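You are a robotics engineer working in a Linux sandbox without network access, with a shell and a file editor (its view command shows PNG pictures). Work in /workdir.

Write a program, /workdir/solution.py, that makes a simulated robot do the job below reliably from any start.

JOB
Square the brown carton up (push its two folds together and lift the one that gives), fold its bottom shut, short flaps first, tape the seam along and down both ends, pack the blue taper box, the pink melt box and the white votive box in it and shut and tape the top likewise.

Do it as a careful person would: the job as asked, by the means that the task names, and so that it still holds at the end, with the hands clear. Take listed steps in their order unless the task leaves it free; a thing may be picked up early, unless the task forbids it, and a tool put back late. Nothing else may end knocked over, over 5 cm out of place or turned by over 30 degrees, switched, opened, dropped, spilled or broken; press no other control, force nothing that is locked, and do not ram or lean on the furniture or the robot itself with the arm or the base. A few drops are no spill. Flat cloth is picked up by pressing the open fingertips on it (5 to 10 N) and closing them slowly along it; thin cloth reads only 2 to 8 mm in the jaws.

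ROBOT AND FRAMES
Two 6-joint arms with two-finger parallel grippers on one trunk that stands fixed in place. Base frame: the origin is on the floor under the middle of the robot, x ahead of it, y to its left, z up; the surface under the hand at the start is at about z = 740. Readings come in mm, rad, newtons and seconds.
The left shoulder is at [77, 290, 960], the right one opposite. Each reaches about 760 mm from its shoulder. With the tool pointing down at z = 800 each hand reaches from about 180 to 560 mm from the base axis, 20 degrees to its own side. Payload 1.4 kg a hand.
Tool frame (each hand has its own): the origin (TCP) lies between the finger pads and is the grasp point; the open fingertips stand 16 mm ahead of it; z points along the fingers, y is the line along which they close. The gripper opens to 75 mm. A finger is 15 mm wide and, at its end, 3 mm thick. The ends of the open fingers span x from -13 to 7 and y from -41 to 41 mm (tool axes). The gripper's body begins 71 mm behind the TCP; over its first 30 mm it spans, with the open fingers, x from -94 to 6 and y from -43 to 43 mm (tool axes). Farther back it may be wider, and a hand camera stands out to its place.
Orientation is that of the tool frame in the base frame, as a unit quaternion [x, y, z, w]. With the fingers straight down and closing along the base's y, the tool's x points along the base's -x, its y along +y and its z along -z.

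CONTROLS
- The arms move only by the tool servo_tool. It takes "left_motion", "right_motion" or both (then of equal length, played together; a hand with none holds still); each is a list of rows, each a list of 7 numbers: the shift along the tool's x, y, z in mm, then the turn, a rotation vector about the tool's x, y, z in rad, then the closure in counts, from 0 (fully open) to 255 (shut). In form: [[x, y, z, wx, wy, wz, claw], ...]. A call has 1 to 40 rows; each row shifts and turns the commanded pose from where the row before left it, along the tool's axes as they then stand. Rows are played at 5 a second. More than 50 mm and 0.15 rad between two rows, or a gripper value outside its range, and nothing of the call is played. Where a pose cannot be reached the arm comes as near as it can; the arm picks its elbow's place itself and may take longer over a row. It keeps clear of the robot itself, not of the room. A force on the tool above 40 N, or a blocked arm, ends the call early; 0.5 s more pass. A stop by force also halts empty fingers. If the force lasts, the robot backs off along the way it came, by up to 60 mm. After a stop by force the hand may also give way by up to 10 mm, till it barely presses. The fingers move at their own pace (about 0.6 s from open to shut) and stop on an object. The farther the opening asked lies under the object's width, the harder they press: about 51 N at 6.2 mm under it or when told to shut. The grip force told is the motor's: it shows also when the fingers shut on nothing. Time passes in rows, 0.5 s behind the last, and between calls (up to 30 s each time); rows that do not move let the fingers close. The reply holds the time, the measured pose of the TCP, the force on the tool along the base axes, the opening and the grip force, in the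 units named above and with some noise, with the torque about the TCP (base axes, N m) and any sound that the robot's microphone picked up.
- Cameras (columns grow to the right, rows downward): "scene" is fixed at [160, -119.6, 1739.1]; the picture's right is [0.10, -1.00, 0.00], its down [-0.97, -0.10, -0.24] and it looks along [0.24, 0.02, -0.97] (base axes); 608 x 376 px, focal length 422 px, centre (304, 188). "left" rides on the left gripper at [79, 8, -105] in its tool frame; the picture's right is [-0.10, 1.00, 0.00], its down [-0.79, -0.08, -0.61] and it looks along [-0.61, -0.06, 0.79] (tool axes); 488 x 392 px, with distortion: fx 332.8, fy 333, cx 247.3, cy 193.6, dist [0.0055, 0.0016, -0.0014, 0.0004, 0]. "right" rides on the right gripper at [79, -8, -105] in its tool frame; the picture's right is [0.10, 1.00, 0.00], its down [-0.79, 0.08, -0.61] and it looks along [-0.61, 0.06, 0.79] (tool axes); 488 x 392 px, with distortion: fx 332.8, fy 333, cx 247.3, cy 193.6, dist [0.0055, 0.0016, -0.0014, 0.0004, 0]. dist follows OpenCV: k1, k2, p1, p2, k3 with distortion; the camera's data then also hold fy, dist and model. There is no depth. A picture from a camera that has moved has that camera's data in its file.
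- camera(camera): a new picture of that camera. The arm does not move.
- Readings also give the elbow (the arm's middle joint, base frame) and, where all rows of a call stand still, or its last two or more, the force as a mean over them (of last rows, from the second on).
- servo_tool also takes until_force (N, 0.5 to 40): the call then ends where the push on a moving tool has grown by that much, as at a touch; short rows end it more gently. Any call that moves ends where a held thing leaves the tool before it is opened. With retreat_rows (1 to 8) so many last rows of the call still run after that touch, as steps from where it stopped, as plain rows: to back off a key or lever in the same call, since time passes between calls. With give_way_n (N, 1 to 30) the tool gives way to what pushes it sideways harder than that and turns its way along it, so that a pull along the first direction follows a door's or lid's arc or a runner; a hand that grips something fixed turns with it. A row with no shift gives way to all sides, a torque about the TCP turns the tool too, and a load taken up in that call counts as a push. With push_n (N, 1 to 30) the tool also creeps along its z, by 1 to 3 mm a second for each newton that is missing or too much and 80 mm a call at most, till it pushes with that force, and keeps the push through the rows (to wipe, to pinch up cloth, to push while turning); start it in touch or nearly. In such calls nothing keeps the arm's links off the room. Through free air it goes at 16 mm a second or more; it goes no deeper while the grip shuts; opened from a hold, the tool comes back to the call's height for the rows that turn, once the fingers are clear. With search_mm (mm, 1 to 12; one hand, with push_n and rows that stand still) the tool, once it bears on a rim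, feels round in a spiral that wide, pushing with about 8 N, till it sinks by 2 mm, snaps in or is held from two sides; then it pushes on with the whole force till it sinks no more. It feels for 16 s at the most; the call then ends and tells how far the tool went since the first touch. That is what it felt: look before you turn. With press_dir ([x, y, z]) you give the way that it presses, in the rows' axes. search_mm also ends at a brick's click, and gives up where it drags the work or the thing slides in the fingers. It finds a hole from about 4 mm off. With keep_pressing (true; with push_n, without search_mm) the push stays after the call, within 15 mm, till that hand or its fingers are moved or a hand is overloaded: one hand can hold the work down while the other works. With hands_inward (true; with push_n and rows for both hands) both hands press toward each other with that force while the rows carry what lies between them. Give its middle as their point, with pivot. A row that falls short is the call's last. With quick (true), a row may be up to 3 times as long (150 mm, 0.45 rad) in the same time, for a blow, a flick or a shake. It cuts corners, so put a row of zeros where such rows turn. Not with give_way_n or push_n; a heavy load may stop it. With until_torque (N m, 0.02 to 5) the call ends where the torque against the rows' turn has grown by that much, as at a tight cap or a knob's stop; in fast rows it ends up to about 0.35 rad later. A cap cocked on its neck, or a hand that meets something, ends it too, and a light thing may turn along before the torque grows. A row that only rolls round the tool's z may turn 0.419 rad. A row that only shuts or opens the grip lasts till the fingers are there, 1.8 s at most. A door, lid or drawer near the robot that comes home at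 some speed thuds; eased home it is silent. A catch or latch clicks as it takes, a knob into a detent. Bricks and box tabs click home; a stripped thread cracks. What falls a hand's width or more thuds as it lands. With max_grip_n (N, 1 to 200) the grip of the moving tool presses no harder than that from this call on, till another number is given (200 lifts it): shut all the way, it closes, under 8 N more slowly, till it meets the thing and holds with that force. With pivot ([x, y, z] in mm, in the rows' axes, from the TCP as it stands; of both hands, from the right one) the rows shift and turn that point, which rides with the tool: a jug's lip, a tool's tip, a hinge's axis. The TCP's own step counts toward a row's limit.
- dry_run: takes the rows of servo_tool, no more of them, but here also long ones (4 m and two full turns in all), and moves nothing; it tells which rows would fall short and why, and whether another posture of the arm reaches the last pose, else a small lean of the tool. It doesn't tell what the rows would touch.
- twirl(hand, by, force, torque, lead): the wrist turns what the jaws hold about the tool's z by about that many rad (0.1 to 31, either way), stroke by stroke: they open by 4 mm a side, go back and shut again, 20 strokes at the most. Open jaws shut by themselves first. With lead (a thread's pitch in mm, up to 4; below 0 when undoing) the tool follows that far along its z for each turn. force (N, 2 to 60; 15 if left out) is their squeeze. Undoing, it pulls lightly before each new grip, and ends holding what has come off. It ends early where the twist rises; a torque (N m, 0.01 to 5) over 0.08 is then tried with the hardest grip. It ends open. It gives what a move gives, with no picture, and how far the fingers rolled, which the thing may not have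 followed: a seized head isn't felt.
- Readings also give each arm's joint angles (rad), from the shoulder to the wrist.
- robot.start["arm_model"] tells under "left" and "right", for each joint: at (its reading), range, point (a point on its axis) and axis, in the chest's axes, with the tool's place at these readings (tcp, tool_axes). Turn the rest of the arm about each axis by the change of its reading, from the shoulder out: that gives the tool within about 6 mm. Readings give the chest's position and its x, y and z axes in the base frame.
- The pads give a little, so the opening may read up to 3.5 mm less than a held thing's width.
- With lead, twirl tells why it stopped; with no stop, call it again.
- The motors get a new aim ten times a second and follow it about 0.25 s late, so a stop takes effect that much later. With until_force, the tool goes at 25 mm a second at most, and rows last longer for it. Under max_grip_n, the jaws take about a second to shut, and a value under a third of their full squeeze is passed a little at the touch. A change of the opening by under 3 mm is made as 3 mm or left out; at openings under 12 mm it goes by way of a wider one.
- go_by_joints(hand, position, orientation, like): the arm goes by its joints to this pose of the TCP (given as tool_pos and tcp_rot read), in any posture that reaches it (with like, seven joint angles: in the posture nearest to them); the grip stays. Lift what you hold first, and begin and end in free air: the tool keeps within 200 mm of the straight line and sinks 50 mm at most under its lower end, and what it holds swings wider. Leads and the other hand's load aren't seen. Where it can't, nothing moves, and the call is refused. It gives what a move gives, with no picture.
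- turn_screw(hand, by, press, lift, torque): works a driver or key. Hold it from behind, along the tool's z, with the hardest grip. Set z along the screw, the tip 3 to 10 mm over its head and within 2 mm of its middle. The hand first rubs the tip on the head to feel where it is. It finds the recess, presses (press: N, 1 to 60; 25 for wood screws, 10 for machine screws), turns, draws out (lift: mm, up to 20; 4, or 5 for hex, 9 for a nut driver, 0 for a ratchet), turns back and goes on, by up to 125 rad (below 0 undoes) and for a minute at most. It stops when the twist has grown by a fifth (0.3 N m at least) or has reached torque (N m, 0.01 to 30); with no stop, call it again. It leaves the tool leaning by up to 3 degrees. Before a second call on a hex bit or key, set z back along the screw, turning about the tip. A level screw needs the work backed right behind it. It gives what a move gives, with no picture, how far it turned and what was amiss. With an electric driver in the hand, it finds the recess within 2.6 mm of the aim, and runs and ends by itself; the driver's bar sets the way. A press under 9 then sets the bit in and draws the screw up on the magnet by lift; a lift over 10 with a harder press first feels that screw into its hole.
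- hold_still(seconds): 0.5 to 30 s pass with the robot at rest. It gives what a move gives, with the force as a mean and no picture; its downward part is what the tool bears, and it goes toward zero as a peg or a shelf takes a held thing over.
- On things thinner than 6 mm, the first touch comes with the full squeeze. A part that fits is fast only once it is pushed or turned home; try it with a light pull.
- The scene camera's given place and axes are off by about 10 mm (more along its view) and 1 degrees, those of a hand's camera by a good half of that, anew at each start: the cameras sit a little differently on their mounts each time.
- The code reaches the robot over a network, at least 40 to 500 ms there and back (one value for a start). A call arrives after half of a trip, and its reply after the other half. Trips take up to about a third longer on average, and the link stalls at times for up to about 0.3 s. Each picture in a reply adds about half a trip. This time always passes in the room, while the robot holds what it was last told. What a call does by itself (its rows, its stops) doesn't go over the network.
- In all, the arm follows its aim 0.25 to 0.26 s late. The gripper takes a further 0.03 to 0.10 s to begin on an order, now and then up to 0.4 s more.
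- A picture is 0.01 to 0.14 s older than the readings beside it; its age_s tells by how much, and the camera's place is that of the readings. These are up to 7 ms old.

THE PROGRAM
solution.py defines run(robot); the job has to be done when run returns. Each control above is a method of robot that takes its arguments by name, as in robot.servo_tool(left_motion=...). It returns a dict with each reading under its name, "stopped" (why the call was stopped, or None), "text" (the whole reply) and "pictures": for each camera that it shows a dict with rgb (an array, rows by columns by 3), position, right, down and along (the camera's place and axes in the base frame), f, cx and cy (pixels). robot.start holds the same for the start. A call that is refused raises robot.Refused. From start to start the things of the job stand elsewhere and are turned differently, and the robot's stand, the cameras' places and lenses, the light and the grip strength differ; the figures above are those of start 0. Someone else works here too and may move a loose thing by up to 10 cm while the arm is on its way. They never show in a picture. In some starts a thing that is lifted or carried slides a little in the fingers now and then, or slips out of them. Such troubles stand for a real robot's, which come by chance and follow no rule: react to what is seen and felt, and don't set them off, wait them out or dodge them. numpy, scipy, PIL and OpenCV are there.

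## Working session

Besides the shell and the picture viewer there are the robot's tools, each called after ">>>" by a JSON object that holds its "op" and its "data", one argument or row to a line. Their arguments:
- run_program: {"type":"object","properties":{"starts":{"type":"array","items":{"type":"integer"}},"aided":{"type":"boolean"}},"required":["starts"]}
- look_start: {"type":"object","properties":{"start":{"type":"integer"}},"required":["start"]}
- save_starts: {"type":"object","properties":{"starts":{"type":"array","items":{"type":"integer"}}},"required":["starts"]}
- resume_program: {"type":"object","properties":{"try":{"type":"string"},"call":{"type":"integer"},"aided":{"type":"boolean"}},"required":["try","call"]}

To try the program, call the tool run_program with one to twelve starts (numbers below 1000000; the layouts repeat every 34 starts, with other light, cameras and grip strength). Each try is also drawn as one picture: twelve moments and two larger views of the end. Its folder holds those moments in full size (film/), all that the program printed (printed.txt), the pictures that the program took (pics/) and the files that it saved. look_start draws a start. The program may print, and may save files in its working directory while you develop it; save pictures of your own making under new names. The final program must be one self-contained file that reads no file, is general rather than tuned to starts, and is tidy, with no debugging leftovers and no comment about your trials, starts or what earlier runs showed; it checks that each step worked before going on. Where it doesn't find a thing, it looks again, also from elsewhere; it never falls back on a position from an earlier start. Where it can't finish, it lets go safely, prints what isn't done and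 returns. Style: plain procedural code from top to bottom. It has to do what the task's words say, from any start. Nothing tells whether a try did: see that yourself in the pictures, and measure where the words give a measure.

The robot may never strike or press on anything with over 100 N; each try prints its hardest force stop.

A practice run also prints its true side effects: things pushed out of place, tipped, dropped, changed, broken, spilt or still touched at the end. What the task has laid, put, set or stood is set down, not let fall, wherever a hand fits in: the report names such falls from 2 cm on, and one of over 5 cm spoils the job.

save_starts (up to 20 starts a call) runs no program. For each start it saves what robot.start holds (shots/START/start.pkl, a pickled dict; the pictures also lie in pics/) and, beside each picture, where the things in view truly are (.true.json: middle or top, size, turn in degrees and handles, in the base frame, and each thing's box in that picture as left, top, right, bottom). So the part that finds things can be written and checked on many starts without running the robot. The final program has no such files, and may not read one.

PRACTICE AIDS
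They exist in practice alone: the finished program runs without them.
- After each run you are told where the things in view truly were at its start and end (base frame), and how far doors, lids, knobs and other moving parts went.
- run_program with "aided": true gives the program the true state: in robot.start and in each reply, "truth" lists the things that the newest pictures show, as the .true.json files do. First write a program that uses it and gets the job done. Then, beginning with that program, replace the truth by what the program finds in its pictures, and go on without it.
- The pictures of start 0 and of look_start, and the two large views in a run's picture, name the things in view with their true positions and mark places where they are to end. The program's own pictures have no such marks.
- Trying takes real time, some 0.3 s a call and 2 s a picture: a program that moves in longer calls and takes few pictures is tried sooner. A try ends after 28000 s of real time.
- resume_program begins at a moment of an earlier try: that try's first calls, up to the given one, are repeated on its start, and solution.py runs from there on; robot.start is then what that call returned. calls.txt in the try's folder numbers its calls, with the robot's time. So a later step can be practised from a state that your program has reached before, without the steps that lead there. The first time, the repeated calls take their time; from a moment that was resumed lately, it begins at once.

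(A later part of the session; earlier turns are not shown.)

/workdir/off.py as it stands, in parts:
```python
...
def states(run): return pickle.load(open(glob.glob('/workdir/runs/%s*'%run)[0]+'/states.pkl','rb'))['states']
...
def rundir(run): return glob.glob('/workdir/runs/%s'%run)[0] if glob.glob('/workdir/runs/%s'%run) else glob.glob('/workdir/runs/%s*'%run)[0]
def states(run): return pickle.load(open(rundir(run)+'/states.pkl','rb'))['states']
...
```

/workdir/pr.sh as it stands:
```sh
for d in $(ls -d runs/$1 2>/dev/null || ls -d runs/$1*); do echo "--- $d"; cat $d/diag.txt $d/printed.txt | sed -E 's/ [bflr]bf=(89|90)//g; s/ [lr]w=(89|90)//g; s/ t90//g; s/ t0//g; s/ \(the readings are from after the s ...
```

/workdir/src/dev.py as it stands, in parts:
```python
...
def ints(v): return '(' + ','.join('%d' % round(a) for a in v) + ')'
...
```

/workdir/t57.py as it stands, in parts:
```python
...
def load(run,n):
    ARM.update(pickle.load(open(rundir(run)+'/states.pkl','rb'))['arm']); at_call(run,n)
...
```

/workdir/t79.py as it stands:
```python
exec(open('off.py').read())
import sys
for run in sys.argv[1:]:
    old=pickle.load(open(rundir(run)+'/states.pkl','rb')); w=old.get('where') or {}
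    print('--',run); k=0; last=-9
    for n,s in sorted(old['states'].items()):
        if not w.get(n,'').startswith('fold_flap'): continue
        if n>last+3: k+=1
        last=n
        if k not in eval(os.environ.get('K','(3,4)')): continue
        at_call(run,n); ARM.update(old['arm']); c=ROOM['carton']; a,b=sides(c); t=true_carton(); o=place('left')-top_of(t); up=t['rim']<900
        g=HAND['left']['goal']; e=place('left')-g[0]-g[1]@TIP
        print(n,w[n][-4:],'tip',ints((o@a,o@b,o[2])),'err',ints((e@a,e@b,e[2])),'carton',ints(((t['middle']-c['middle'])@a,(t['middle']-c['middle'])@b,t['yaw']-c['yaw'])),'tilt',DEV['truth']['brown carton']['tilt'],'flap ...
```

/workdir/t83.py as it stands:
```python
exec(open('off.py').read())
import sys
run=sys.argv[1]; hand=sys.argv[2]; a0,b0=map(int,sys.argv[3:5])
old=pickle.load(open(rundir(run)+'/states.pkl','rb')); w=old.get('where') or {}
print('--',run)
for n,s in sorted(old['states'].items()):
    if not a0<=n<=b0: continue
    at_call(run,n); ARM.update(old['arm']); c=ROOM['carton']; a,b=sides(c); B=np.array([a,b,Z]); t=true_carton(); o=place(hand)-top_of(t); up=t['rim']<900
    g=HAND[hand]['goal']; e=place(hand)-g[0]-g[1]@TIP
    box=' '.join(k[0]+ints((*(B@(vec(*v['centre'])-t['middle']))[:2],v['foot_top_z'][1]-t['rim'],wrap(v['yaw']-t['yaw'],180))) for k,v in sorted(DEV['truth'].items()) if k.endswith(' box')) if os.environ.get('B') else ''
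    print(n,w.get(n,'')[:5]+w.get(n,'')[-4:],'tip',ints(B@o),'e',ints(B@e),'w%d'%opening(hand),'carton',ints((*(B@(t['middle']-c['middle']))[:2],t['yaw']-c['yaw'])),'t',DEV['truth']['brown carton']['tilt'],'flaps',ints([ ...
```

```bash
cd /workdir && cat off.py; nproc; ls | head -150
```

```text
"""offline use of the sources"""
import pickle,glob,os

for f in sorted(glob.glob('/workdir/src/[a-d]_*.py'))+['/workdir/src/dev.py','/workdir/src/dev2.py']: exec(open(f).read())
class Rb:
    start=pickle.load(open('/workdir/shots/18/start.pkl','rb')); Refused=KeyError
    def go_by_joints(**k): return dict(text='')
begin(Rb)
def states(run): return pickle.load(open(glob.glob('/workdir/runs/%s*'%run)[0]+'/states.pkl','rb'))['states']
def at_call(run,n):
    st=states(run); H,room,now,DEV['truth']=pickle.loads(st[max(k for k in st if k<=n)]); DEV['seen']=DEV['truth']
    HAND.update(H); ROOM.update(room); LINK['now']=now
say=print
def rundir(run): return glob.glob('/workdir/runs/%s'%run)[0] if glob.glob('/workdir/runs/%s'%run) else glob.glob('/workdir/runs/%s*'%run)[0]
def states(run): return pickle.load(open(rundir(run)+'/states.pkl','rb'))['states']
def shots(run): return pickle.load(open(rundir(run)+'/shots.pkl','rb'))
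def revive(c):
    a=cv2.imdecode(c['png'],cv2.IMREAD_UNCHANGED); c=dict(c,image=a[...,:3].astype(np.float32),shown=a[...,3]); c['tint']=tints(c)
    DEV['truth']=c['truth']; DEV['seen']={k:c['truth'][k] for k in c['seen']}; ROOM.clear(); ROOM.update(pickle.loads(c['room'])); return c
def shot(run,n): return revive(min(shots(run),key=lambda c:abs(c['n']-n)))
def crop(c,centre,solids=(),half=260,size=400,ev=None):
    im=c['image'].copy() if ev is None else np.dstack([(ev+1)*127]*3).astype(np.float32)
    u=project(c,centre); r=half*c['lens'][0,0]/((centre-c['place'])@c['axes'][:,2]); k=size/(2*r)
    M=np.array([[k,0,size/2-k*u[0]],[0,k,size/2-k*u[1]]]); im=cv2.warpAffine(im,M,(size,size),flags=cv2.INTER_CUBIC)
    c2=dict(c,image=im,lens=np.vstack([M,[0,0,1]])@c['lens'])
    for s,col in zip(solids,((255,0,0),(0,255,0),(0,0,255))):
        m=outline(c2,s); im[(m-cv2.erode(m,np.ones((3,3))))>0]=col
    return im
def save(ims,n=4,name='view/m.png'):
    ims=ims+[ims[0]*0]*(-len(ims)%n)
    cv2.imwrite(name,np.vstack([np.hstack(ims[i:i+n]) for i in range(0,len(ims),n)])[:,:,::-1].clip(0,255).astype(np.uint8))
def label(im,t): cv2.putText(im,str(t),(4,16),0,0.55,(255,255,0),2); return im
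2
body.py
body_calib.py
body_full.py
body_main.py
body_pack.py
body_std.py
body_turn.py
cam.py
e1.py
e2.py
e3.py
ed.py
fr.py
kin.py
lay.py
lib0.py
lib1.py
mk.sh
mm.sh
mock.py
mocklib.py
mont.py
off.py
old
pics
pr.sh
pv.py
runs
shots
show.py
solution.py
src
start0
t10.py
t11.py
t12.py
t13.py
t14.py
t15.py
t16.py
t17.py
t17b.py
t18.py
t19.py
t20.py
t21.py
t22.py
t23.py
t24.py
t25.py
t26.py
t27.py
t28.py
t29.py
t30.py
t31.py
t32.py
t33.py
t34.py
t35.py
t36.py
t37.py
t38.py
t39.py
t4.py
t40.py
t41.py
t42.py
t5.py
t50.py
t51.py
t52.py
t53.py
t54.py
t55.py
t56.py
t57.py
t58.py
t59.py
t6.py
t60.py
t7.py
t70.py
t71.py
t72.py
t73.py
t74.py
t75.py
t76.py
t77.py
t78.py
t79.py
t8.py
t80.py
t81.py
t82.py
t83.py
t9.py
tr.py
trf.py
tv.py
view
```

```bash
cd /workdir && python t79.py 095_start14 095_start6 095_start32 2>&1 | cut -c1-150; G='standing' sh pr.sh 095_start14 | tail -22 | cut -c1-110
```

```text
-- 095_start14
250 1139 tip (18,-108,107) err (0,3,0) carton (-3,-3,1) tilt 90 flaps (0,-4) F (9,-3,-4) z (-33,-54,-77)
251 1140 tip (19,-109,78) err (1,2,-5) carton (-3,-3,1) tilt 90 flaps (0,-4) F (1,0,1) z (-28,-53,-80)
252 1142 tip (19,-101,69) err (0,2,-3) carton (-3,-3,1) tilt 90 flaps (0,-4) F (6,-4,3) z (-27,-52,-81)
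253 1142 tip (19,-91,69) err (1,1,-1) carton (-3,5,1) tilt 90 flaps (8,-4) F (-1,-2,6) z (-29,-52,-80)
254 1142 tip (19,-85,67) err (1,-2,3) carton (-3,14,1) tilt 90 flaps (12,-4) F (3,-5,7) z (-31,-51,-80)
255 1142 tip (19,-54,53) err (1,10,-1) carton (-2,10,1) tilt 90 flaps (38,-4) F (3,-2,8) z (-31,-49,-82)
256 1142 tip (19,-37,34) err (0,10,-6) carton (-3,6,1) tilt 90 flaps (58,-13) F (-2,1,11) z (-31,-47,-83)
257 1142 tip (20,-39,24) err (1,0,1) carton (-3,6,1) tilt 90 flaps (66,-16) F (8,-3,9) z (-29,-48,-83)
258 1149 tip (25,-57,9) err (2,1,-7) carton (-1,29,0) tilt 90 flaps (70,-6) F (-2,0,7) z (-24,-42,-88)
259 1149 tip (31,-74,1) err (8,-12,-2) carton (-1,33,0) tilt 90 flaps (68,-6) F (-7,0,13) z (-20,-35,-91)
260 1149 tip (28,-75,0) err (6,-13,0) carton (-1,33,0) tilt 90 flaps (64,-6) F (10,-5,11) z (-19,-29,-94)
261 1151 tip (24,-93,104) err (1,2,-1) carton (-2,50,3) tilt 90 flaps (36,-6) F (0,1,-4) z (-39,-23,-89)
265 1139 tip (35,121,108) err (3,2,-1) carton (-4,-5,0) tilt 90 flaps (36,-6) F (10,-2,-2) z (-18,63,-76)
266 1140 tip (31,118,80) err (-1,-1,-4) carton (-4,-5,0) tilt 90 flaps (36,-6) F (8,-1,-3) z (-15,60,-79)
267 1142 tip (32,113,71) err (1,0,-3) carton (-4,-7,0) tilt 90 flaps (36,-6) F (1,2,6) z (-13,59,-80)
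268 1142 tip (32,97,69) err (1,-1,-2) carton (-3,-11,0) tilt 90 flaps (36,6) F (3,3,7) z (-12,58,-80)
269 1142 tip (31,87,66) err (1,-1,1) carton (-3,-18,-1) tilt 90 flaps (36,14) F (6,3,6) z (-12,56,-82)
270 1142 tip (31,81,65) err (-1,4,11) carton (-4,-23,-1) tilt 90 flaps (36,18) F (4,3,9) z (-12,59,-80)
271 1142 tip (30,47,39) err (-1,-11,-1) carton (-4,-16,-1) tilt 90 flaps (43,51) F (4,1,11) z (-9,55,-83)
272 1142 tip (32,52,38) err (0,5,15) carton (-4,-14,-1) tilt 90 flaps (46,52) F (10,-1,14) z (-8,57,-82)
273 1149 tip (32,57,10) err (-2,-5,-7) carton (-5,-33,-1) tilt 90 flaps (63,67) F (8,1,9) z (-6,44,-90)
274 1149 tip (37,67,5) err (2,6,0) carton (-5,-33,-1) tilt 90 flaps (64,66) F (-7,2,15) z (-8,39,-92)
275 1149 tip (37,70,2) err (3,9,3) carton (-4,-33,-1) tilt 90 flaps (60,62) F (8,1,11) z (-9,33,-94)
276 1151 tip (34,81,105) err (-1,-1,1) carton (-5,-38,-2) tilt 90 flaps (36,34) F (0,0,-4) z (-28,35,-89)
-- 095_start6
357 1139 tip (17,-112,104) err (1,1,-3) carton (-1,0,1) tilt 90 flaps (0,-3) F (9,-3,-4) z (-31,-54,-78)
358 1140 tip (15,-116,67) err (-2,-2,-16) carton (-1,0,1) tilt 90 flaps (0,-3) F (8,-1,-2) z (-25,-53,-81)
359 1142 tip (15,-105,66) err (-2,0,-6) carton (-1,0,1) tilt 90 flaps (3,-3) F (-9,1,6) z (-26,-52,-81)
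360 1142 tip (16,-98,65) err (1,2,-5) carton (1,14,1) tilt 90 flaps (8,-3) F (-9,0,7) z (-27,-51,-81)
361 1142 tip (15,-97,64) err (3,2,0) carton (4,30,0) tilt 90 flaps (8,-3) F (8,-6,4) z (-28,-50,-82)
362 1142 tip (14,-92,63) err (1,-4,10) carton (3,34,0) tilt 90 flaps (12,-3) F (4,-4,9) z (-30,-53,-79)
363 1142 tip (13,-72,56) err (1,0,16) carton (4,31,0) tilt 90 flaps (27,-3) F (7,-3,11) z (-31,-51,-80)
364 1142 tip (13,-55,4) err (0,8,-19) carton (4,31,0) tilt 90 flaps (73,-6) F (1,-2,10) z (-25,-46,-85)
365 1149 tip (16,-70,-1) err (-3,-8,-17) carton (3,33,0) tilt 90 flaps (76,-5) F (-6,1,14) z (-26,-45,-86)
366 1149 tip (16,-71,-3) err (-3,-9,-6) carton (3,33,0) tilt 90 flaps (69,-5) F (7,-4,14) z (-23,-36,-91)
367 1149 tip (17,-73,-3) err (-1,-10,-3) carton (3,34,0) tilt 90 flaps (64,-5) F (4,-3,16) z (-20,-28,-94)
368 1151 tip (13,-89,105) err (-1,1,1) carton (8,47,3) tilt 90 flaps (39,-5) F (-1,1,-2) z (-38,-23,-90)
372 1139 tip (27,121,109) err (0,8,2) carton (-2,1,1) tilt 90 flaps (39,-5) F (9,-2,-3) z (-15,60,-78)
373 1140 tip (24,111,79) err (-4,-2,-4) carton (-2,1,1) tilt 90 flaps (39,-5) F (-1,1,2) z (-11,58,-81)
374 1142 tip (26,105,69) err (-2,-2,-4) carton (-2,-1,1) tilt 90 flaps (39,-4) F (-1,2,4) z (-10,56,-82)
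375 1142 tip (28,91,67) err (0,-2,-4) carton (-1,-6,1) tilt 90 flaps (39,7) F (-7,2,9) z (-9,57,-82)
376 1142 tip (28,83,66) err (0,1,2) carton (-1,-13,1) tilt 90 flaps (39,12) F (-8,3,10) z (-10,57,-82)
377 1142 tip (27,69,59) err (1,-2,6) carton (0,-16,0) tilt 90 flaps (39,25) F (8,2,6) z (-9,56,-82)
378 1142 tip (28,43,38) err (1,-8,-2) carton (0,-9,0) tilt 90 flaps (40,51) F (0,1,13) z (-6,54,-84)
379 1142 tip (28,42,33) err (1,1,9) carton (0,-8,0) tilt 90 flaps (49,56) F (1,0,14) z (-4,58,-82)
380 1149 tip (29,47,7) err (1,-2,-8) carton (0,-20,0) tilt 90 flaps (65,72) F (6,1,10) z (-3,46,-89)
381 1149 tip (29,47,0) err (1,-2,-3) carton (0,-20,0) tilt 90 flaps (66,86) F (-7,2,13) z (-6,35,-93)
382 1149 tip (31,49,-4) err (3,2,-3) carton (0,-18,0) tilt 90 flaps (66,90) F (6,0,11) z (-6,31,-95)
383 1151 tip (28,60,105) err (0,-2,0) carton (0,-18,0) tilt 90 flaps (39,46) F (-3,0,-2) z (-25,33,-91)
-- 095_start32
223 1139 tip (16,-110,106) err (1,3,-1) carton (0,0,1) tilt 90 flaps (0,-3) F (9,-3,-3) z (-32,-53,-78)
224 1140 tip (14,-113,78) err (-1,0,-4) carton (0,0,1) tilt 90 flaps (0,-3) F (3,0,1) z (-28,-53,-80)
225 1142 tip (17,-103,65) err (1,2,-7) carton (0,0,1) tilt 90 flaps (2,-3) F (5,-4,0) z (-26,-51,-82)
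226 1142 tip (14,-100,66) err (0,7,-5) carton (1,20,0) tilt 90 flaps (4,-3) F (-5,0,4) z (-29,-50,-82)
227 1142 tip (14,-93,64) err (1,-2,0) carton (3,22,-1) tilt 90 flaps (9,-3) F (8,-6,4) z (-29,-51,-81)
228 1142 tip (15,-84,62) err (1,-3,8) carton (1,27,0) tilt 90 flaps (15,-3) F (8,-6,6) z (-30,-51,-81)
229 1142 tip (16,-44,32) err (1,17,-7) carton (0,19,0) tilt 90 flaps (55,-7) F (4,-2,9) z (-30,-45,-84)
230 1142 tip (16,-43,20) err (1,7,-3) carton (0,18,0) tilt 90 flaps (65,-12) F (3,1,8) z (-27,-46,-84)
231 1149 tip (23,-64,3) err (3,-1,-12) carton (1,35,0) tilt 90 flaps (70,-6) F (-1,-1,6) z (-22,-41,-88)
232 1149 tip (24,-75,-2) err (5,-8,-5) carton (2,37,0) tilt 90 flaps (68,-6) F (-5,1,12) z (-21,-34,-92)
233 1149 tip (24,-77,-3) err (4,-10,-3) carton (2,37,0) tilt 90 flaps (64,-6) F (8,-5,11) z (-18,-29,-94)
234 1151 tip (19,-93,110) err (-1,1,5) carton (1,50,2) tilt 90 flaps (36,-6) F (-6,2,1) z (-39,-23,-89)
238 1139 tip (28,117,108) err (1,1,0) carton (0,-3,0) tilt 90 flaps (36,-6) F (7,-2,-2) z (-17,61,-78)
239 1140 tip (30,117,76) err (4,0,-7) carton (0,-3,0) tilt 90 flaps (36,-6) F (0,0,1) z (-11,59,-80)
240 1142 tip (28,106,68) err (2,-4,-5) carton (0,-5,0) tilt 90 flaps (36,-5) F (9,1,3) z (-11,56,-82)
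241 1142 tip (30,94,68) err (3,-1,-3) carton (0,-8,0) tilt 90 flaps (36,3) F (-6,3,8) z (-10,57,-82)
242 1142 tip (29,82,67) err (2,3,2) carton (0,-10,0) tilt 90 flaps (36,12) F (-4,4,7) z (-10,58,-81)
243 1142 tip (27,55,54) err (0,-7,0) carton (0,-8,-1) tilt 90 flaps (36,36) F (0,0,10) z (-10,56,-82)
244 1142 tip (29,43,41) err (1,-6,1) carton (-1,-7,-1) tilt 90 flaps (38,48) F (8,-1,8) z (-8,55,-83)
245 1142 tip (29,43,42) err (1,4,18) carton (-1,-7,-1) tilt 90 flaps (39,48) F (3,0,14) z (-7,58,-81)
246 1149 tip (28,37,33) err (-1,-3,17) carton (0,-11,-1) tilt 90 flaps (38,53) F (5,1,16) z (-8,47,-88)
247 1149 tip (32,69,2) err (2,7,-3) carton (-1,-33,1) tilt 90 flaps (62,64) F (2,2,13) z (-4,38,-92)
248 1149 tip (31,72,2) err (1,10,1) carton (-1,-33,1) tilt 90 flaps (60,62) F (-3,3,13) z (-8,33,-94)
249 1151 tip (25,88,107) err (-1,-1,3) carton (3,-45,-2) tilt 90 flaps (36,32) F (0,-1,-3) z (-27,34,-90)
--- runs/095_start14
#167 s standing  (423,-85,125,-9,916) err(-3,-2,0,0) true(0,1,0,-3) fit(72,95)
#169 s standing  (423,-85,125,-9,916) err(-2,-3,0,0) true(0,1,0,-3) fit(73,95)
#185 s standing  (407,-68,119,-3,916) err(-4,-2,1,0) true(0,77,0,-6) fit(67,95)
#202 s standing  (413,-52,122,-3,916) err(-5,1,0,0) true(0,110,0,-6) fit(67,95)
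#219 s standing  (428,-70,123,-3,916) err(-6,0,0,0) true(76,93,0,-6) fit(66,95)
#239 s standing  (431,-70,121,-3,916) err(-5,0,0,0) true(95,93,0,-6) fit(61,98)
#248 s standing  (458,-78,143,-3,916) err(-4,0,-1,0) true(94,93,0,-4) fit(70,99)
#264 s standing  (425,-120,145,-3,916) err(-6,-2,0,-1) true(94,92,36,-6) fit(77,91)
#293 s standing  (445,-93,143,-2,916) err(-3,0,0,0) true(94,92,36,34) fit(71,99)
#305 s standing  (474,-53,140,-2,916) err(-1,0,0,0) true(93,102,36,31) fit(50,57)
#317 s standing  (473,-50,139,-2,916) err(-2,0,0,0) true(93,93,36,34) fit(70,98)
#329 s standing  (505,-15,137,-3,916) err(-1,1,-1,0) true(93,93,36,28) fit(46,57)
#341 s standing  (502,-18,136,-2,916) err(-2,1,-1,0) true(93,93,36,28) fit(70,99)
#365 s standing  (526,1,133,-2,916) err(-2,1,-1,0) true(93,92,36,34) fit(70,100)
#377 s standing  (563,22,126,0,916) err(0,1,-1,-2) true(93,92,36,30) fit(43,64)
```

```bash
cd /workdir && for s in 24 6 17 32 88; do echo "--$s"; G='standing|== ' sh pr.sh 095_start$s | awk '/== 14/{f=1} /== 20/{f=0} f' | sed -E 's/ root.*//; s/ s standing//; s/err\([^)]*\) //; s/fit.*//' | cut -c1-70 | paste -sd' ' | cut -c1-1500; done; for s in 14 21 86 2 16 30; do G='== 11' sh pr.sh 095_start$s | cut -c1-60 | tail -1; done
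```

```text
--24
 #357 959s == 14 turn the carton over [16:03] #358  tape100 (449,-78,146,-3,916) true(91,94,90,90)  #359  tape100 (449,-78,146,-3,916) true(91,94,90,90)  #371  tape100 (457,-43,174,-3,916) true(91,94,90,90)  #389  (455,-42,172,3,842) true(0,0,5,1)   #390 1049s == 15 pack the blue box [16:05] #391  (455,-42,172,3,842) true(0,0,5,1)  #400  (415,-13,50,3,842) true(0,0,5,1)   #415 1120s == 16 pack the pink box [16:06] #417  (415,-13,50,3,844) true(0,0,5,0)   #431 1167s == 17 pack the white box [16:07] #433  (416,-14,51,3,844) true(0,0,5,-2)   #449 1216s == 18 turn the carton round [16:08] #451  (416,-14,51,3,842) true(0,0,5,-1)  #460  (411,-82,124,3,842) true(0,0,4,-1)   #461 1256s == 19 fold the near short top flap [16:09] #462  (411,-82,124,3,842) true(0,0,4,-1)  #480  (435,-110,124,3,842) true(0,0,4,-1)  #498  (461,-142,123,3,842) true(0,0,4,-1)  #507  (416,-86,123,3,842) true(0,0,4,-1)   #525 1413s == 19 GAVE UP [16:13]
--6
 #465 1234s == 14 turn the carton over [16:09] #466  tape100 (429,-91,146,-2,916) true(91,92,90,90)  #467  tape100 (429,-91,146,-2,916) true(91,92,90,90)  #479  tape100 (430,-41,174,-2,916) true(90,92,90,90)  #497  (428,-38,174,2,842) true(0,0,1,0)   #498 1312s == 15 pack the blue box [16:11] #499  (428,-38,174,2,842) true(0,0,1,0)  #508  (416,-16,51,2,842) true(0,0,1,1)   #523 1374s == 16 pack the pink box [16:12] #525  (417,-16,51,2,844) true(0,0,1,0)   #540 1418s == 17 pack the white box [16:13] #542  (417,-16,51,2,844) true(0,0,1,0)   #558 1462s == 18 turn the carton round [16:14] #560  (416,-16,51,2,842) true(0,0,1,-1)  #569  (421,-90,126,2,844) true(0,0,0,-1)   #570 1497s == 19 fold the near short top flap [16:15] #571  (421,-90,126,2,844) true(0,0,0,-1) 
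--17
 #341 833s == 14 turn the carton over [16:00] #342  tape100 (416,-106,147,-3,916) true(90,90,90,90)  #343  tape100 (416,-106,147,-3,916) true(90,90,90,90)  #355  tape100 (435,-40,174,-3,916) true(90,90,90,90)  #373  (428,-41,173,3,842) true(0,0,0,1)   #374 911s == 15 pack the blue box [16:02] #375  (428,-41,173,3,842) true(0,0,0,1)  #384  (405,-20,49,3,842) true(0,0,0,2)   #399 972s == 16 pack the pink box [16:03] #401  (404,-20,50,3,844) true(0,0,0,0)   #416 1013s == 17 pack the white box [16:04] #418  (404,-21,50,3,844) true(0,0,0,-1)   #434 1056s == 18 turn the carton round [16:05] #436  (404,-21,50,3,842) true(0,0,0,-1)  #445  (410,-82,125,3,842) true(0,0,0,-1)   #446 1090s == 19 fold the near short top flap [16:06] #447  (410,-82,125,3,842) true(0,0,0,-1) 
--32
 #333 807s == 14 turn the carton over [15:59] #334  tape100 (443,-75,144,-3,916) true(94,92,90,90)  #335  tape100 (443,-75,144,-3,916) true(94,92,90,90)  #347  tape100 (456,-43,174,-3,916) true(93,92,90,90)  #365  (451,-44,174,3,842) true(0,0,1,1)   #366 882s == 15 pack the blue box [16:01] #367  (451,-44,174,3,842) true(0,0,1,1)  #376  (415,-13,50,3,842) true(0,0,1,1)   #391 943s == 16 pack the pink box [16:02] #393  (414,-13,51,3,844) true(0,0,1,-1)   #408 986s == 17 pack the white box [16:03] #410  (414,-13,51,3,844) true(0,0,1,-1)   #425 1025s == 18 turn the carton round [16:04] #427  (414,-13,51,3,842) true(0,0,1,-1)  #436  (419,-83,125,3,842) true(0,0,-1,-1)   #437 1059s == 19 fold the near short top flap [16:05] #438  (419,-83,125,3,842) true(0,0,-1,-1) 
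--88
 #357 889s == 14 turn the carton over [16:01] #358  tape100 (454,-99,148,-3,916) true(95,91,90,90)  #359  tape100 (454,-99,148,-3,916) true(95,91,90,90)  #371  tape100 (470,-39,174,-3,916) true(95,91,90,90)  #389  (472,-40,173,3,842) true(0,0,0,1)   #390 966s == 15 pack the blue box [16:03] #391  (472,-40,173,3,842) true(0,0,0,1)  #400  (469,2,51,3,842) true(0,0,0,1)  #409  (454,-3,50,3,842) true(0,0,0,1)   #424 1053s == 16 pack the pink box [16:05] #426  (454,-3,50,3,844) true(0,0,0,-1)   #441 1095s == 17 pack the white box [16:06] #443  (454,-3,50,3,844) true(0,0,0,-1)   #458 1136s == 18 turn the carton round [16:07] #460  (454,-3,50,3,844) true(0,0,0,-1)  #469  (486,-100,125,3,844) true(0,0,-1,-1)   #470 1172s == 19 fold the near short top flap [16:07] #471  (486,-100,125,3,844) true(0,0,-1,-1) 
 #237 587s == 11 fold the far long bottom flap [15:52] root(
 #357 871s == 11 fold the far long bottom flap [15:59] root(
 #197 486s == 11 fold the far long bottom flap [15:50] root(
 #223 601s == 11 fold the far long bottom flap [15:53] root(
 #237 582s == 11 fold the far long bottom flap [15:52] root(
 #213 593s == 11 fold the far long bottom flap [15:52] root(
```

```bash
cd /workdir && python t83.py 095_start24 left 380 389 | cut -c1-125; python t83.py 095_start24 right 452 460 | cut -c1-140; python t83.py 095_start88 right 502 528 B=1 >/dev/null; B=1 python t83.py 095_start88 right 503 516 | cut -c1-190
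```

```text
-- 095_start24
380 turn_1119 tip (20,74,-41) e (0,6,3) w0 carton (-20,-149,7) t 87 flaps (91,93,90,90) F (7,-6,0) z (1,99,-15) 
381 turn_1119 tip (21,73,-29) e (2,5,2) w0 carton (-18,-150,-3) t 87 flaps (91,92,90,90) F (1,-7,1) z (1,99,-15) 
382 turn_1119 tip (12,75,-27) e (1,4,2) w0 carton (-11,-152,-3) t 89 flaps (91,92,90,90) F (2,-8,1) z (0,99,-17) 
383 turn_1119 tip (-1,-80,-27) e (0,4,-5) w0 carton (0,2,-4) t 86 flaps (0,0,5,1) F (6,-7,2) z (0,98,-22) 
384 turn_1119 tip (-3,-79,-27) e (-1,4,-2) w0 carton (2,1,-5) t 88 flaps (0,0,5,1) F (5,-7,2) z (1,97,-25) 
385 turn_1120 tip (-5,-79,-16) e (-1,3,2) w0 carton (4,0,-3) t 90 flaps (0,0,5,1) F (0,-5,-4) z (1,94,-35) 
386 turn_1121 tip (-7,-93,-11) e (-2,0,2) w0 carton (4,0,-3) t 90 flaps (0,0,5,1) F (0,1,-3) z (0,91,-40) 
387 turn_1122 tip (-5,-128,22) e (-1,-1,0) w0 carton (4,0,-3) t 90 flaps (0,0,5,1) F (1,0,-3) z (0,90,-44) 
388 park::496 tip (451,-601,184) e (-1,0,1) w0 carton (4,0,-3) t 90 flaps (0,0,5,1) F (1,-4,2) z (3,-34,-94) 
389 shoot:503 tip (464,-591,184) e (-1,0,1) w0 carton (-2,0,-1) t 90 flaps (0,0,5,1) F (1,-4,2) z (3,-34,-94) 
-- 095_start24
452 carry1077 tip (2,85,97) e (-2,8,-1) w55 carton (0,0,-1) t 90 flaps (0,0,5,-1) F (-8,0,-3) z (13,-1,-99) 
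453 carry1078 tip (2,77,32) e (-1,0,-1) w55 carton (0,0,-1) t 90 flaps (0,0,5,-1) F (-10,0,-2) z (-1,1,-100) 
455 carry1080 tip (-69,17,30) e (1,0,-3) w2 carton (-55,-40,71) t 90 flaps (0,0,0,-1) F (6,-1,0) z (0,1,-100) 
456 carry1081 tip (-71,18,31) e (0,2,-3) w2 carton (-55,-39,72) t 90 flaps (0,0,0,-1) F (6,-1,0) z (-1,1,-100) 
458 lift_:384 tip (-73,14,115) e (-2,-1,2) w39 carton (-56,-39,72) t 90 flaps (0,0,4,-1) F (0,-1,-3) z (0,-1,-100) 
459 park::496 tip (-188,623,186) e (0,0,2) w39 carton (8,6,-1) t 90 flaps (0,0,4,-1) F (-3,3,3) z (-25,24,-94) 
460 shoot:503 tip (-185,624,186) e (0,0,2) w39 carton (0,0,-1) t 90 flaps (0,0,4,-1) F (-3,3,3) z (-25,24,-94) 
-- 095_start88
503 park::496 tip (-148,671,182) e (2,-4,-1) w50 carton (6,1,0) t 90 flaps (0,89,-1,-1) F (-3,3,3) z (-25,22,-94) b(3,-18,-70,0) p(-52,-3,-36,-85) w(1,-4,-30,-89)
504 shoot:503 tip (-148,671,182) e (2,-4,-1) w50 carton (6,1,0) t 90 flaps (0,89,-1,-1) F (-3,3,3) z (-25,22,-94) b(3,-18,-70,0) p(-52,-3,-36,-85) w(1,-4,-30,-89)
505 shove1198 tip (-57,32,96) e (7,-1,-1) w0 carton (5,3,0) t 90 flaps (0,89,-1,-1) F (1,8,-3) z (-27,-1,-96) b(3,-18,-70,0) p(-52,-3,-36,-85) w(1,-4,-30,-89)
506 shove1199 tip (-97,34,-10) e (1,2,-2) w0 carton (5,3,0) t 90 flaps (0,89,-1,-1) F (0,-1,2) z (-47,7,-88) b(3,-18,-70,0) p(-52,-3,-36,-85) w(1,-4,-30,-89)
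507 shove1200 tip (-103,34,-51) e (0,2,0) w0 carton (5,3,0) t 90 flaps (0,89,-1,-1) F (1,0,2) z (-47,7,-88) b(3,-18,-70,0) p(-52,-3,-36,-85) w(1,-4,-30,-89)
508 shove1203 tip (-92,35,-48) e (0,3,1) w19 carton (4,2,0) t 90 flaps (0,86,-1,-1) F (0,3,0) z (-41,7,-91) b(4,-18,-70,0) p(-43,-7,-32,87) w(6,-4,-30,87)
509 shove1203 tip (-78,32,-39) e (1,-2,5) w44 carton (0,1,0) t 90 flaps (0,86,-1,-1) F (-2,0,-2) z (-37,6,-93) b(7,-18,-70,0) p(-28,-12,-36,76) w(23,-9,-30,76)
510 shove1203 tip (-64,35,-36) e (-1,0,5) w74 carton (-2,0,0) t 90 flaps (-1,86,-1,-1) F (-2,-7,1) z (-34,7,-94) b(5,-18,-70,0) p(-4,-11,-32,69) w(48,-8,-30,69)
511 shove1204 tip (-48,34,98) e (1,-2,1) w19 carton (-2,0,0) t 90 flaps (-1,86,-1,-1) F (-1,-4,-1) z (-12,-4,-99) b(5,-18,-70,0) p(-3,-10,-36,67) w(50,-8,-30,67)
512 mark:1769 tip (-47,34,100) e (1,-2,3) w0 carton (-2,0,0) t 90 flaps (-1,86,-1,-1) F (-1,-3,-1) z (-12,-4,-99) b(5,-18,-70,0) p(-3,-10,-36,67) w(50,-8,-30,67)
513 park::496 tip (-140,677,184) e (3,-1,0) w0 carton (-2,0,0) t 90 flaps (-1,86,-1,-1) F (-3,3,4) z (-25,23,-94) b(5,-18,-70,0) p(-3,-10,-36,67) w(50,-8,-30,67)
514 shoot:503 tip (-140,677,184) e (3,-1,0) w0 carton (-2,0,0) t 90 flaps (-1,86,-1,-1) F (-3,3,4) z (-25,23,-94) b(5,-18,-70,0) p(-3,-10,-36,67) w(50,-8,-30,67)
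516 fold_1139 tip (-148,-6,107) e (1,-2,2) w0 carton (5,2,0) t 90 flaps (-1,86,-1,-1) F (1,8,-1) z (-60,-3,-80) b(5,-18,-70,0) p(-3,-10,-36,67) w(50,-9,-30,67)
```

```bash
cd /workdir && cat > t84.py <<'E'
exec(open('off.py').read())
import sys
for run in sys.argv[1:]:
    old=pickle.load(open(rundir(run)+'/states.pkl','rb')); w=old.get('where') or {}; last=None; out=[]
    for n,s in sorted(old['states'].items()):
        T=pickle.loads(s)[3]
        v=[T.get('brown carton %s top flap'%k,{}).get('now',0) for k in('front','back')]
        if w.get(n,'').startswith('crease') and T.get('brown carton',{}).get('centre',[0,0,999])[2]<830: break
        if last is None or max(abs(a-b) for a,b in zip(v,last))>2.5: out.append('%d:%s%s'%(n,w.get(n,'')[:7],ints(v))); last=v
    print(run,' '.join(out)[:700])
E
python t84.py 095_start24 095_start6 095_start32 095_start88 095_start17 095_start14 095_start16 095_start30 095_start2 095_start86 095_start21
```

```text
095_start24 3:mark:17(0,0) 129:stand_u(4,0) 130:stand_u(1,0) 222:fold_fl(-2,2) 225:fold_fl(1,1) 227:fold_fl(-2,5) 230:fold_fl(-1,2) 237:fold_fl(2,-3) 240:fold_fl(1,3) 242:fold_fl(17,-2) 245:fold_fl(7,-1) 396:carry:1(5,2) 430:lower_b(5,-2) 455:carry:1(0,-1) 458:lift_of(4,-1) 502:carry:1(0,-1) 505:lift_of(4,-1)
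095_start6 3:mark:17(0,0) 268:stand_u(4,0) 269:stand_u(1,0) 360:fold_fl(-2,3) 365:fold_fl(-2,7) 368:fold_fl(-1,2) 375:fold_fl(3,-2) 378:fold_fl(1,2) 380:fold_fl(9,-1) 383:fold_fl(2,1)
095_start32 3:mark:17(0,0) 134:stand_u(4,0) 135:stand_u(1,0) 167:work:11(1,-3) 185:fold_fl(0,0) 227:fold_fl(-2,3) 229:fold_fl(3,0) 231:fold_fl(-3,4) 240:fold_fl(0,0) 242:fold_fl(4,-2) 244:fold_fl(1,1) 246:fold_fl(5,-3) 247:fold_fl(11,-1) 249:fold_fl(2,-1) 431:carry:1(-1,-1)
095_start88 3:mark:17(0,0) 162:stand_u(4,0) 163:stand_u(1,0) 254:fold_fl(-3,4) 257:fold_fl(3,0) 259:fold_fl(-2,5) 261:fold_fl(-5,6) 262:fold_fl(-1,2) 269:fold_fl(3,-3) 271:fold_fl(1,1) 274:fold_fl(7,-1) 277:fold_fl(2,1) 325:steady:(-1,4) 364:align:1(0,1)
095_start17 3:mark:17(0,0) 150:stand_u(4,0) 151:stand_u(1,0) 239:fold_fl(-2,3) 241:fold_fl(-2,6) 242:fold_fl(3,1) 244:fold_fl(-3,6) 247:fold_fl(-1,2) 254:fold_fl(3,-2) 256:fold_fl(0,0) 259:fold_fl(10,-2) 261:fold_fl(7,1) 262:fold_fl(2,1) 292:arch:48(-1,4) 350:align:1(0,1)
095_start14 3:mark:17(0,0) 161:stand_u(4,0) 162:stand_u(1,0) 194:work:11(1,-3) 195:work:11(1,0) 253:fold_fl(-1,4) 256:fold_fl(3,0) 258:fold_fl(-2,5) 261:fold_fl(-1,2) 268:fold_fl(3,-3) 271:fold_fl(0,2) 273:fold_fl(11,-1) 275:fold_fl(7,-2) 276:fold_fl(2,-1) 300:hold_sh(5,-1) 302:hold_sh(2,-1) 378:lift_of(2,-3) 380:lift_of(1,0)
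095_start16 3:mark:17(0,0) 155:stand_u(4,0) 156:stand_u(1,0) 253:fold_fl(-2,4) 255:fold_fl(1,5) 256:fold_fl(4,2) 258:fold_fl(-3,5) 261:fold_fl(-1,2) 268:fold_fl(2,-3) 269:fold_fl(5,-3) 271:fold_fl(1,2) 272:fold_fl(6,0) 276:fold_fl(2,0) 421:lift_of(-1,2)
095_start30 3:mark:17(0,0) 130:stand_u(4,0) 131:stand_u(1,0) 229:fold_fl(-2,3) 230:fold_fl(-3,6) 232:fold_fl(3,1) 234:fold_fl(-2,6) 237:fold_fl(-1,2) 244:fold_fl(2,-3) 246:fold_fl(1,-1) 249:fold_fl(10,-2) 251:fold_fl(6,2) 252:fold_fl(2,2)
095_start2 3:mark:17(0,0) 147:stand_u(4,0) 148:stand_u(1,0) 239:fold_fl(-1,3) 243:fold_fl(2,2) 244:fold_fl(-1,6) 245:fold_fl(-4,8) 246:fold_fl(-4,4) 247:fold_fl(-1,2) 254:fold_fl(2,-3) 257:fold_fl(-1,6) 259:fold_fl(4,1) 260:fold_fl(5,-2) 262:fold_fl(2,-1) 334:hold_sh(5,-1) 336:hold_sh(2,-2)
095_start86 3:mark:17(0,0) 124:stand_u(4,0) 125:stand_u(1,0) 213:fold_fl(-2,4) 216:fold_fl(2,2) 219:fold_fl(-4,4) 221:fold_fl(-1,2) 228:fold_fl(3,-3) 230:fold_fl(0,0) 233:fold_fl(8,-2) 235:fold_fl(7,1) 236:fold_fl(2,1)
095_start21 3:mark:17(0,0) 274:stand_u(4,0) 275:stand_u(1,0) 349:work:11(0,3) 351:work:11(0,-1) 363:carry:1(0,1) 374:fold_fl(-3,8) 375:fold_fl(2,4) 378:fold_fl(-4,8) 381:fold_fl(-1,2) 388:fold_fl(3,-3) 391:fold_fl(0,3) 393:fold_fl(4,0) 394:fold_fl(7,-2) 396:fold_fl(2,-1)
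```

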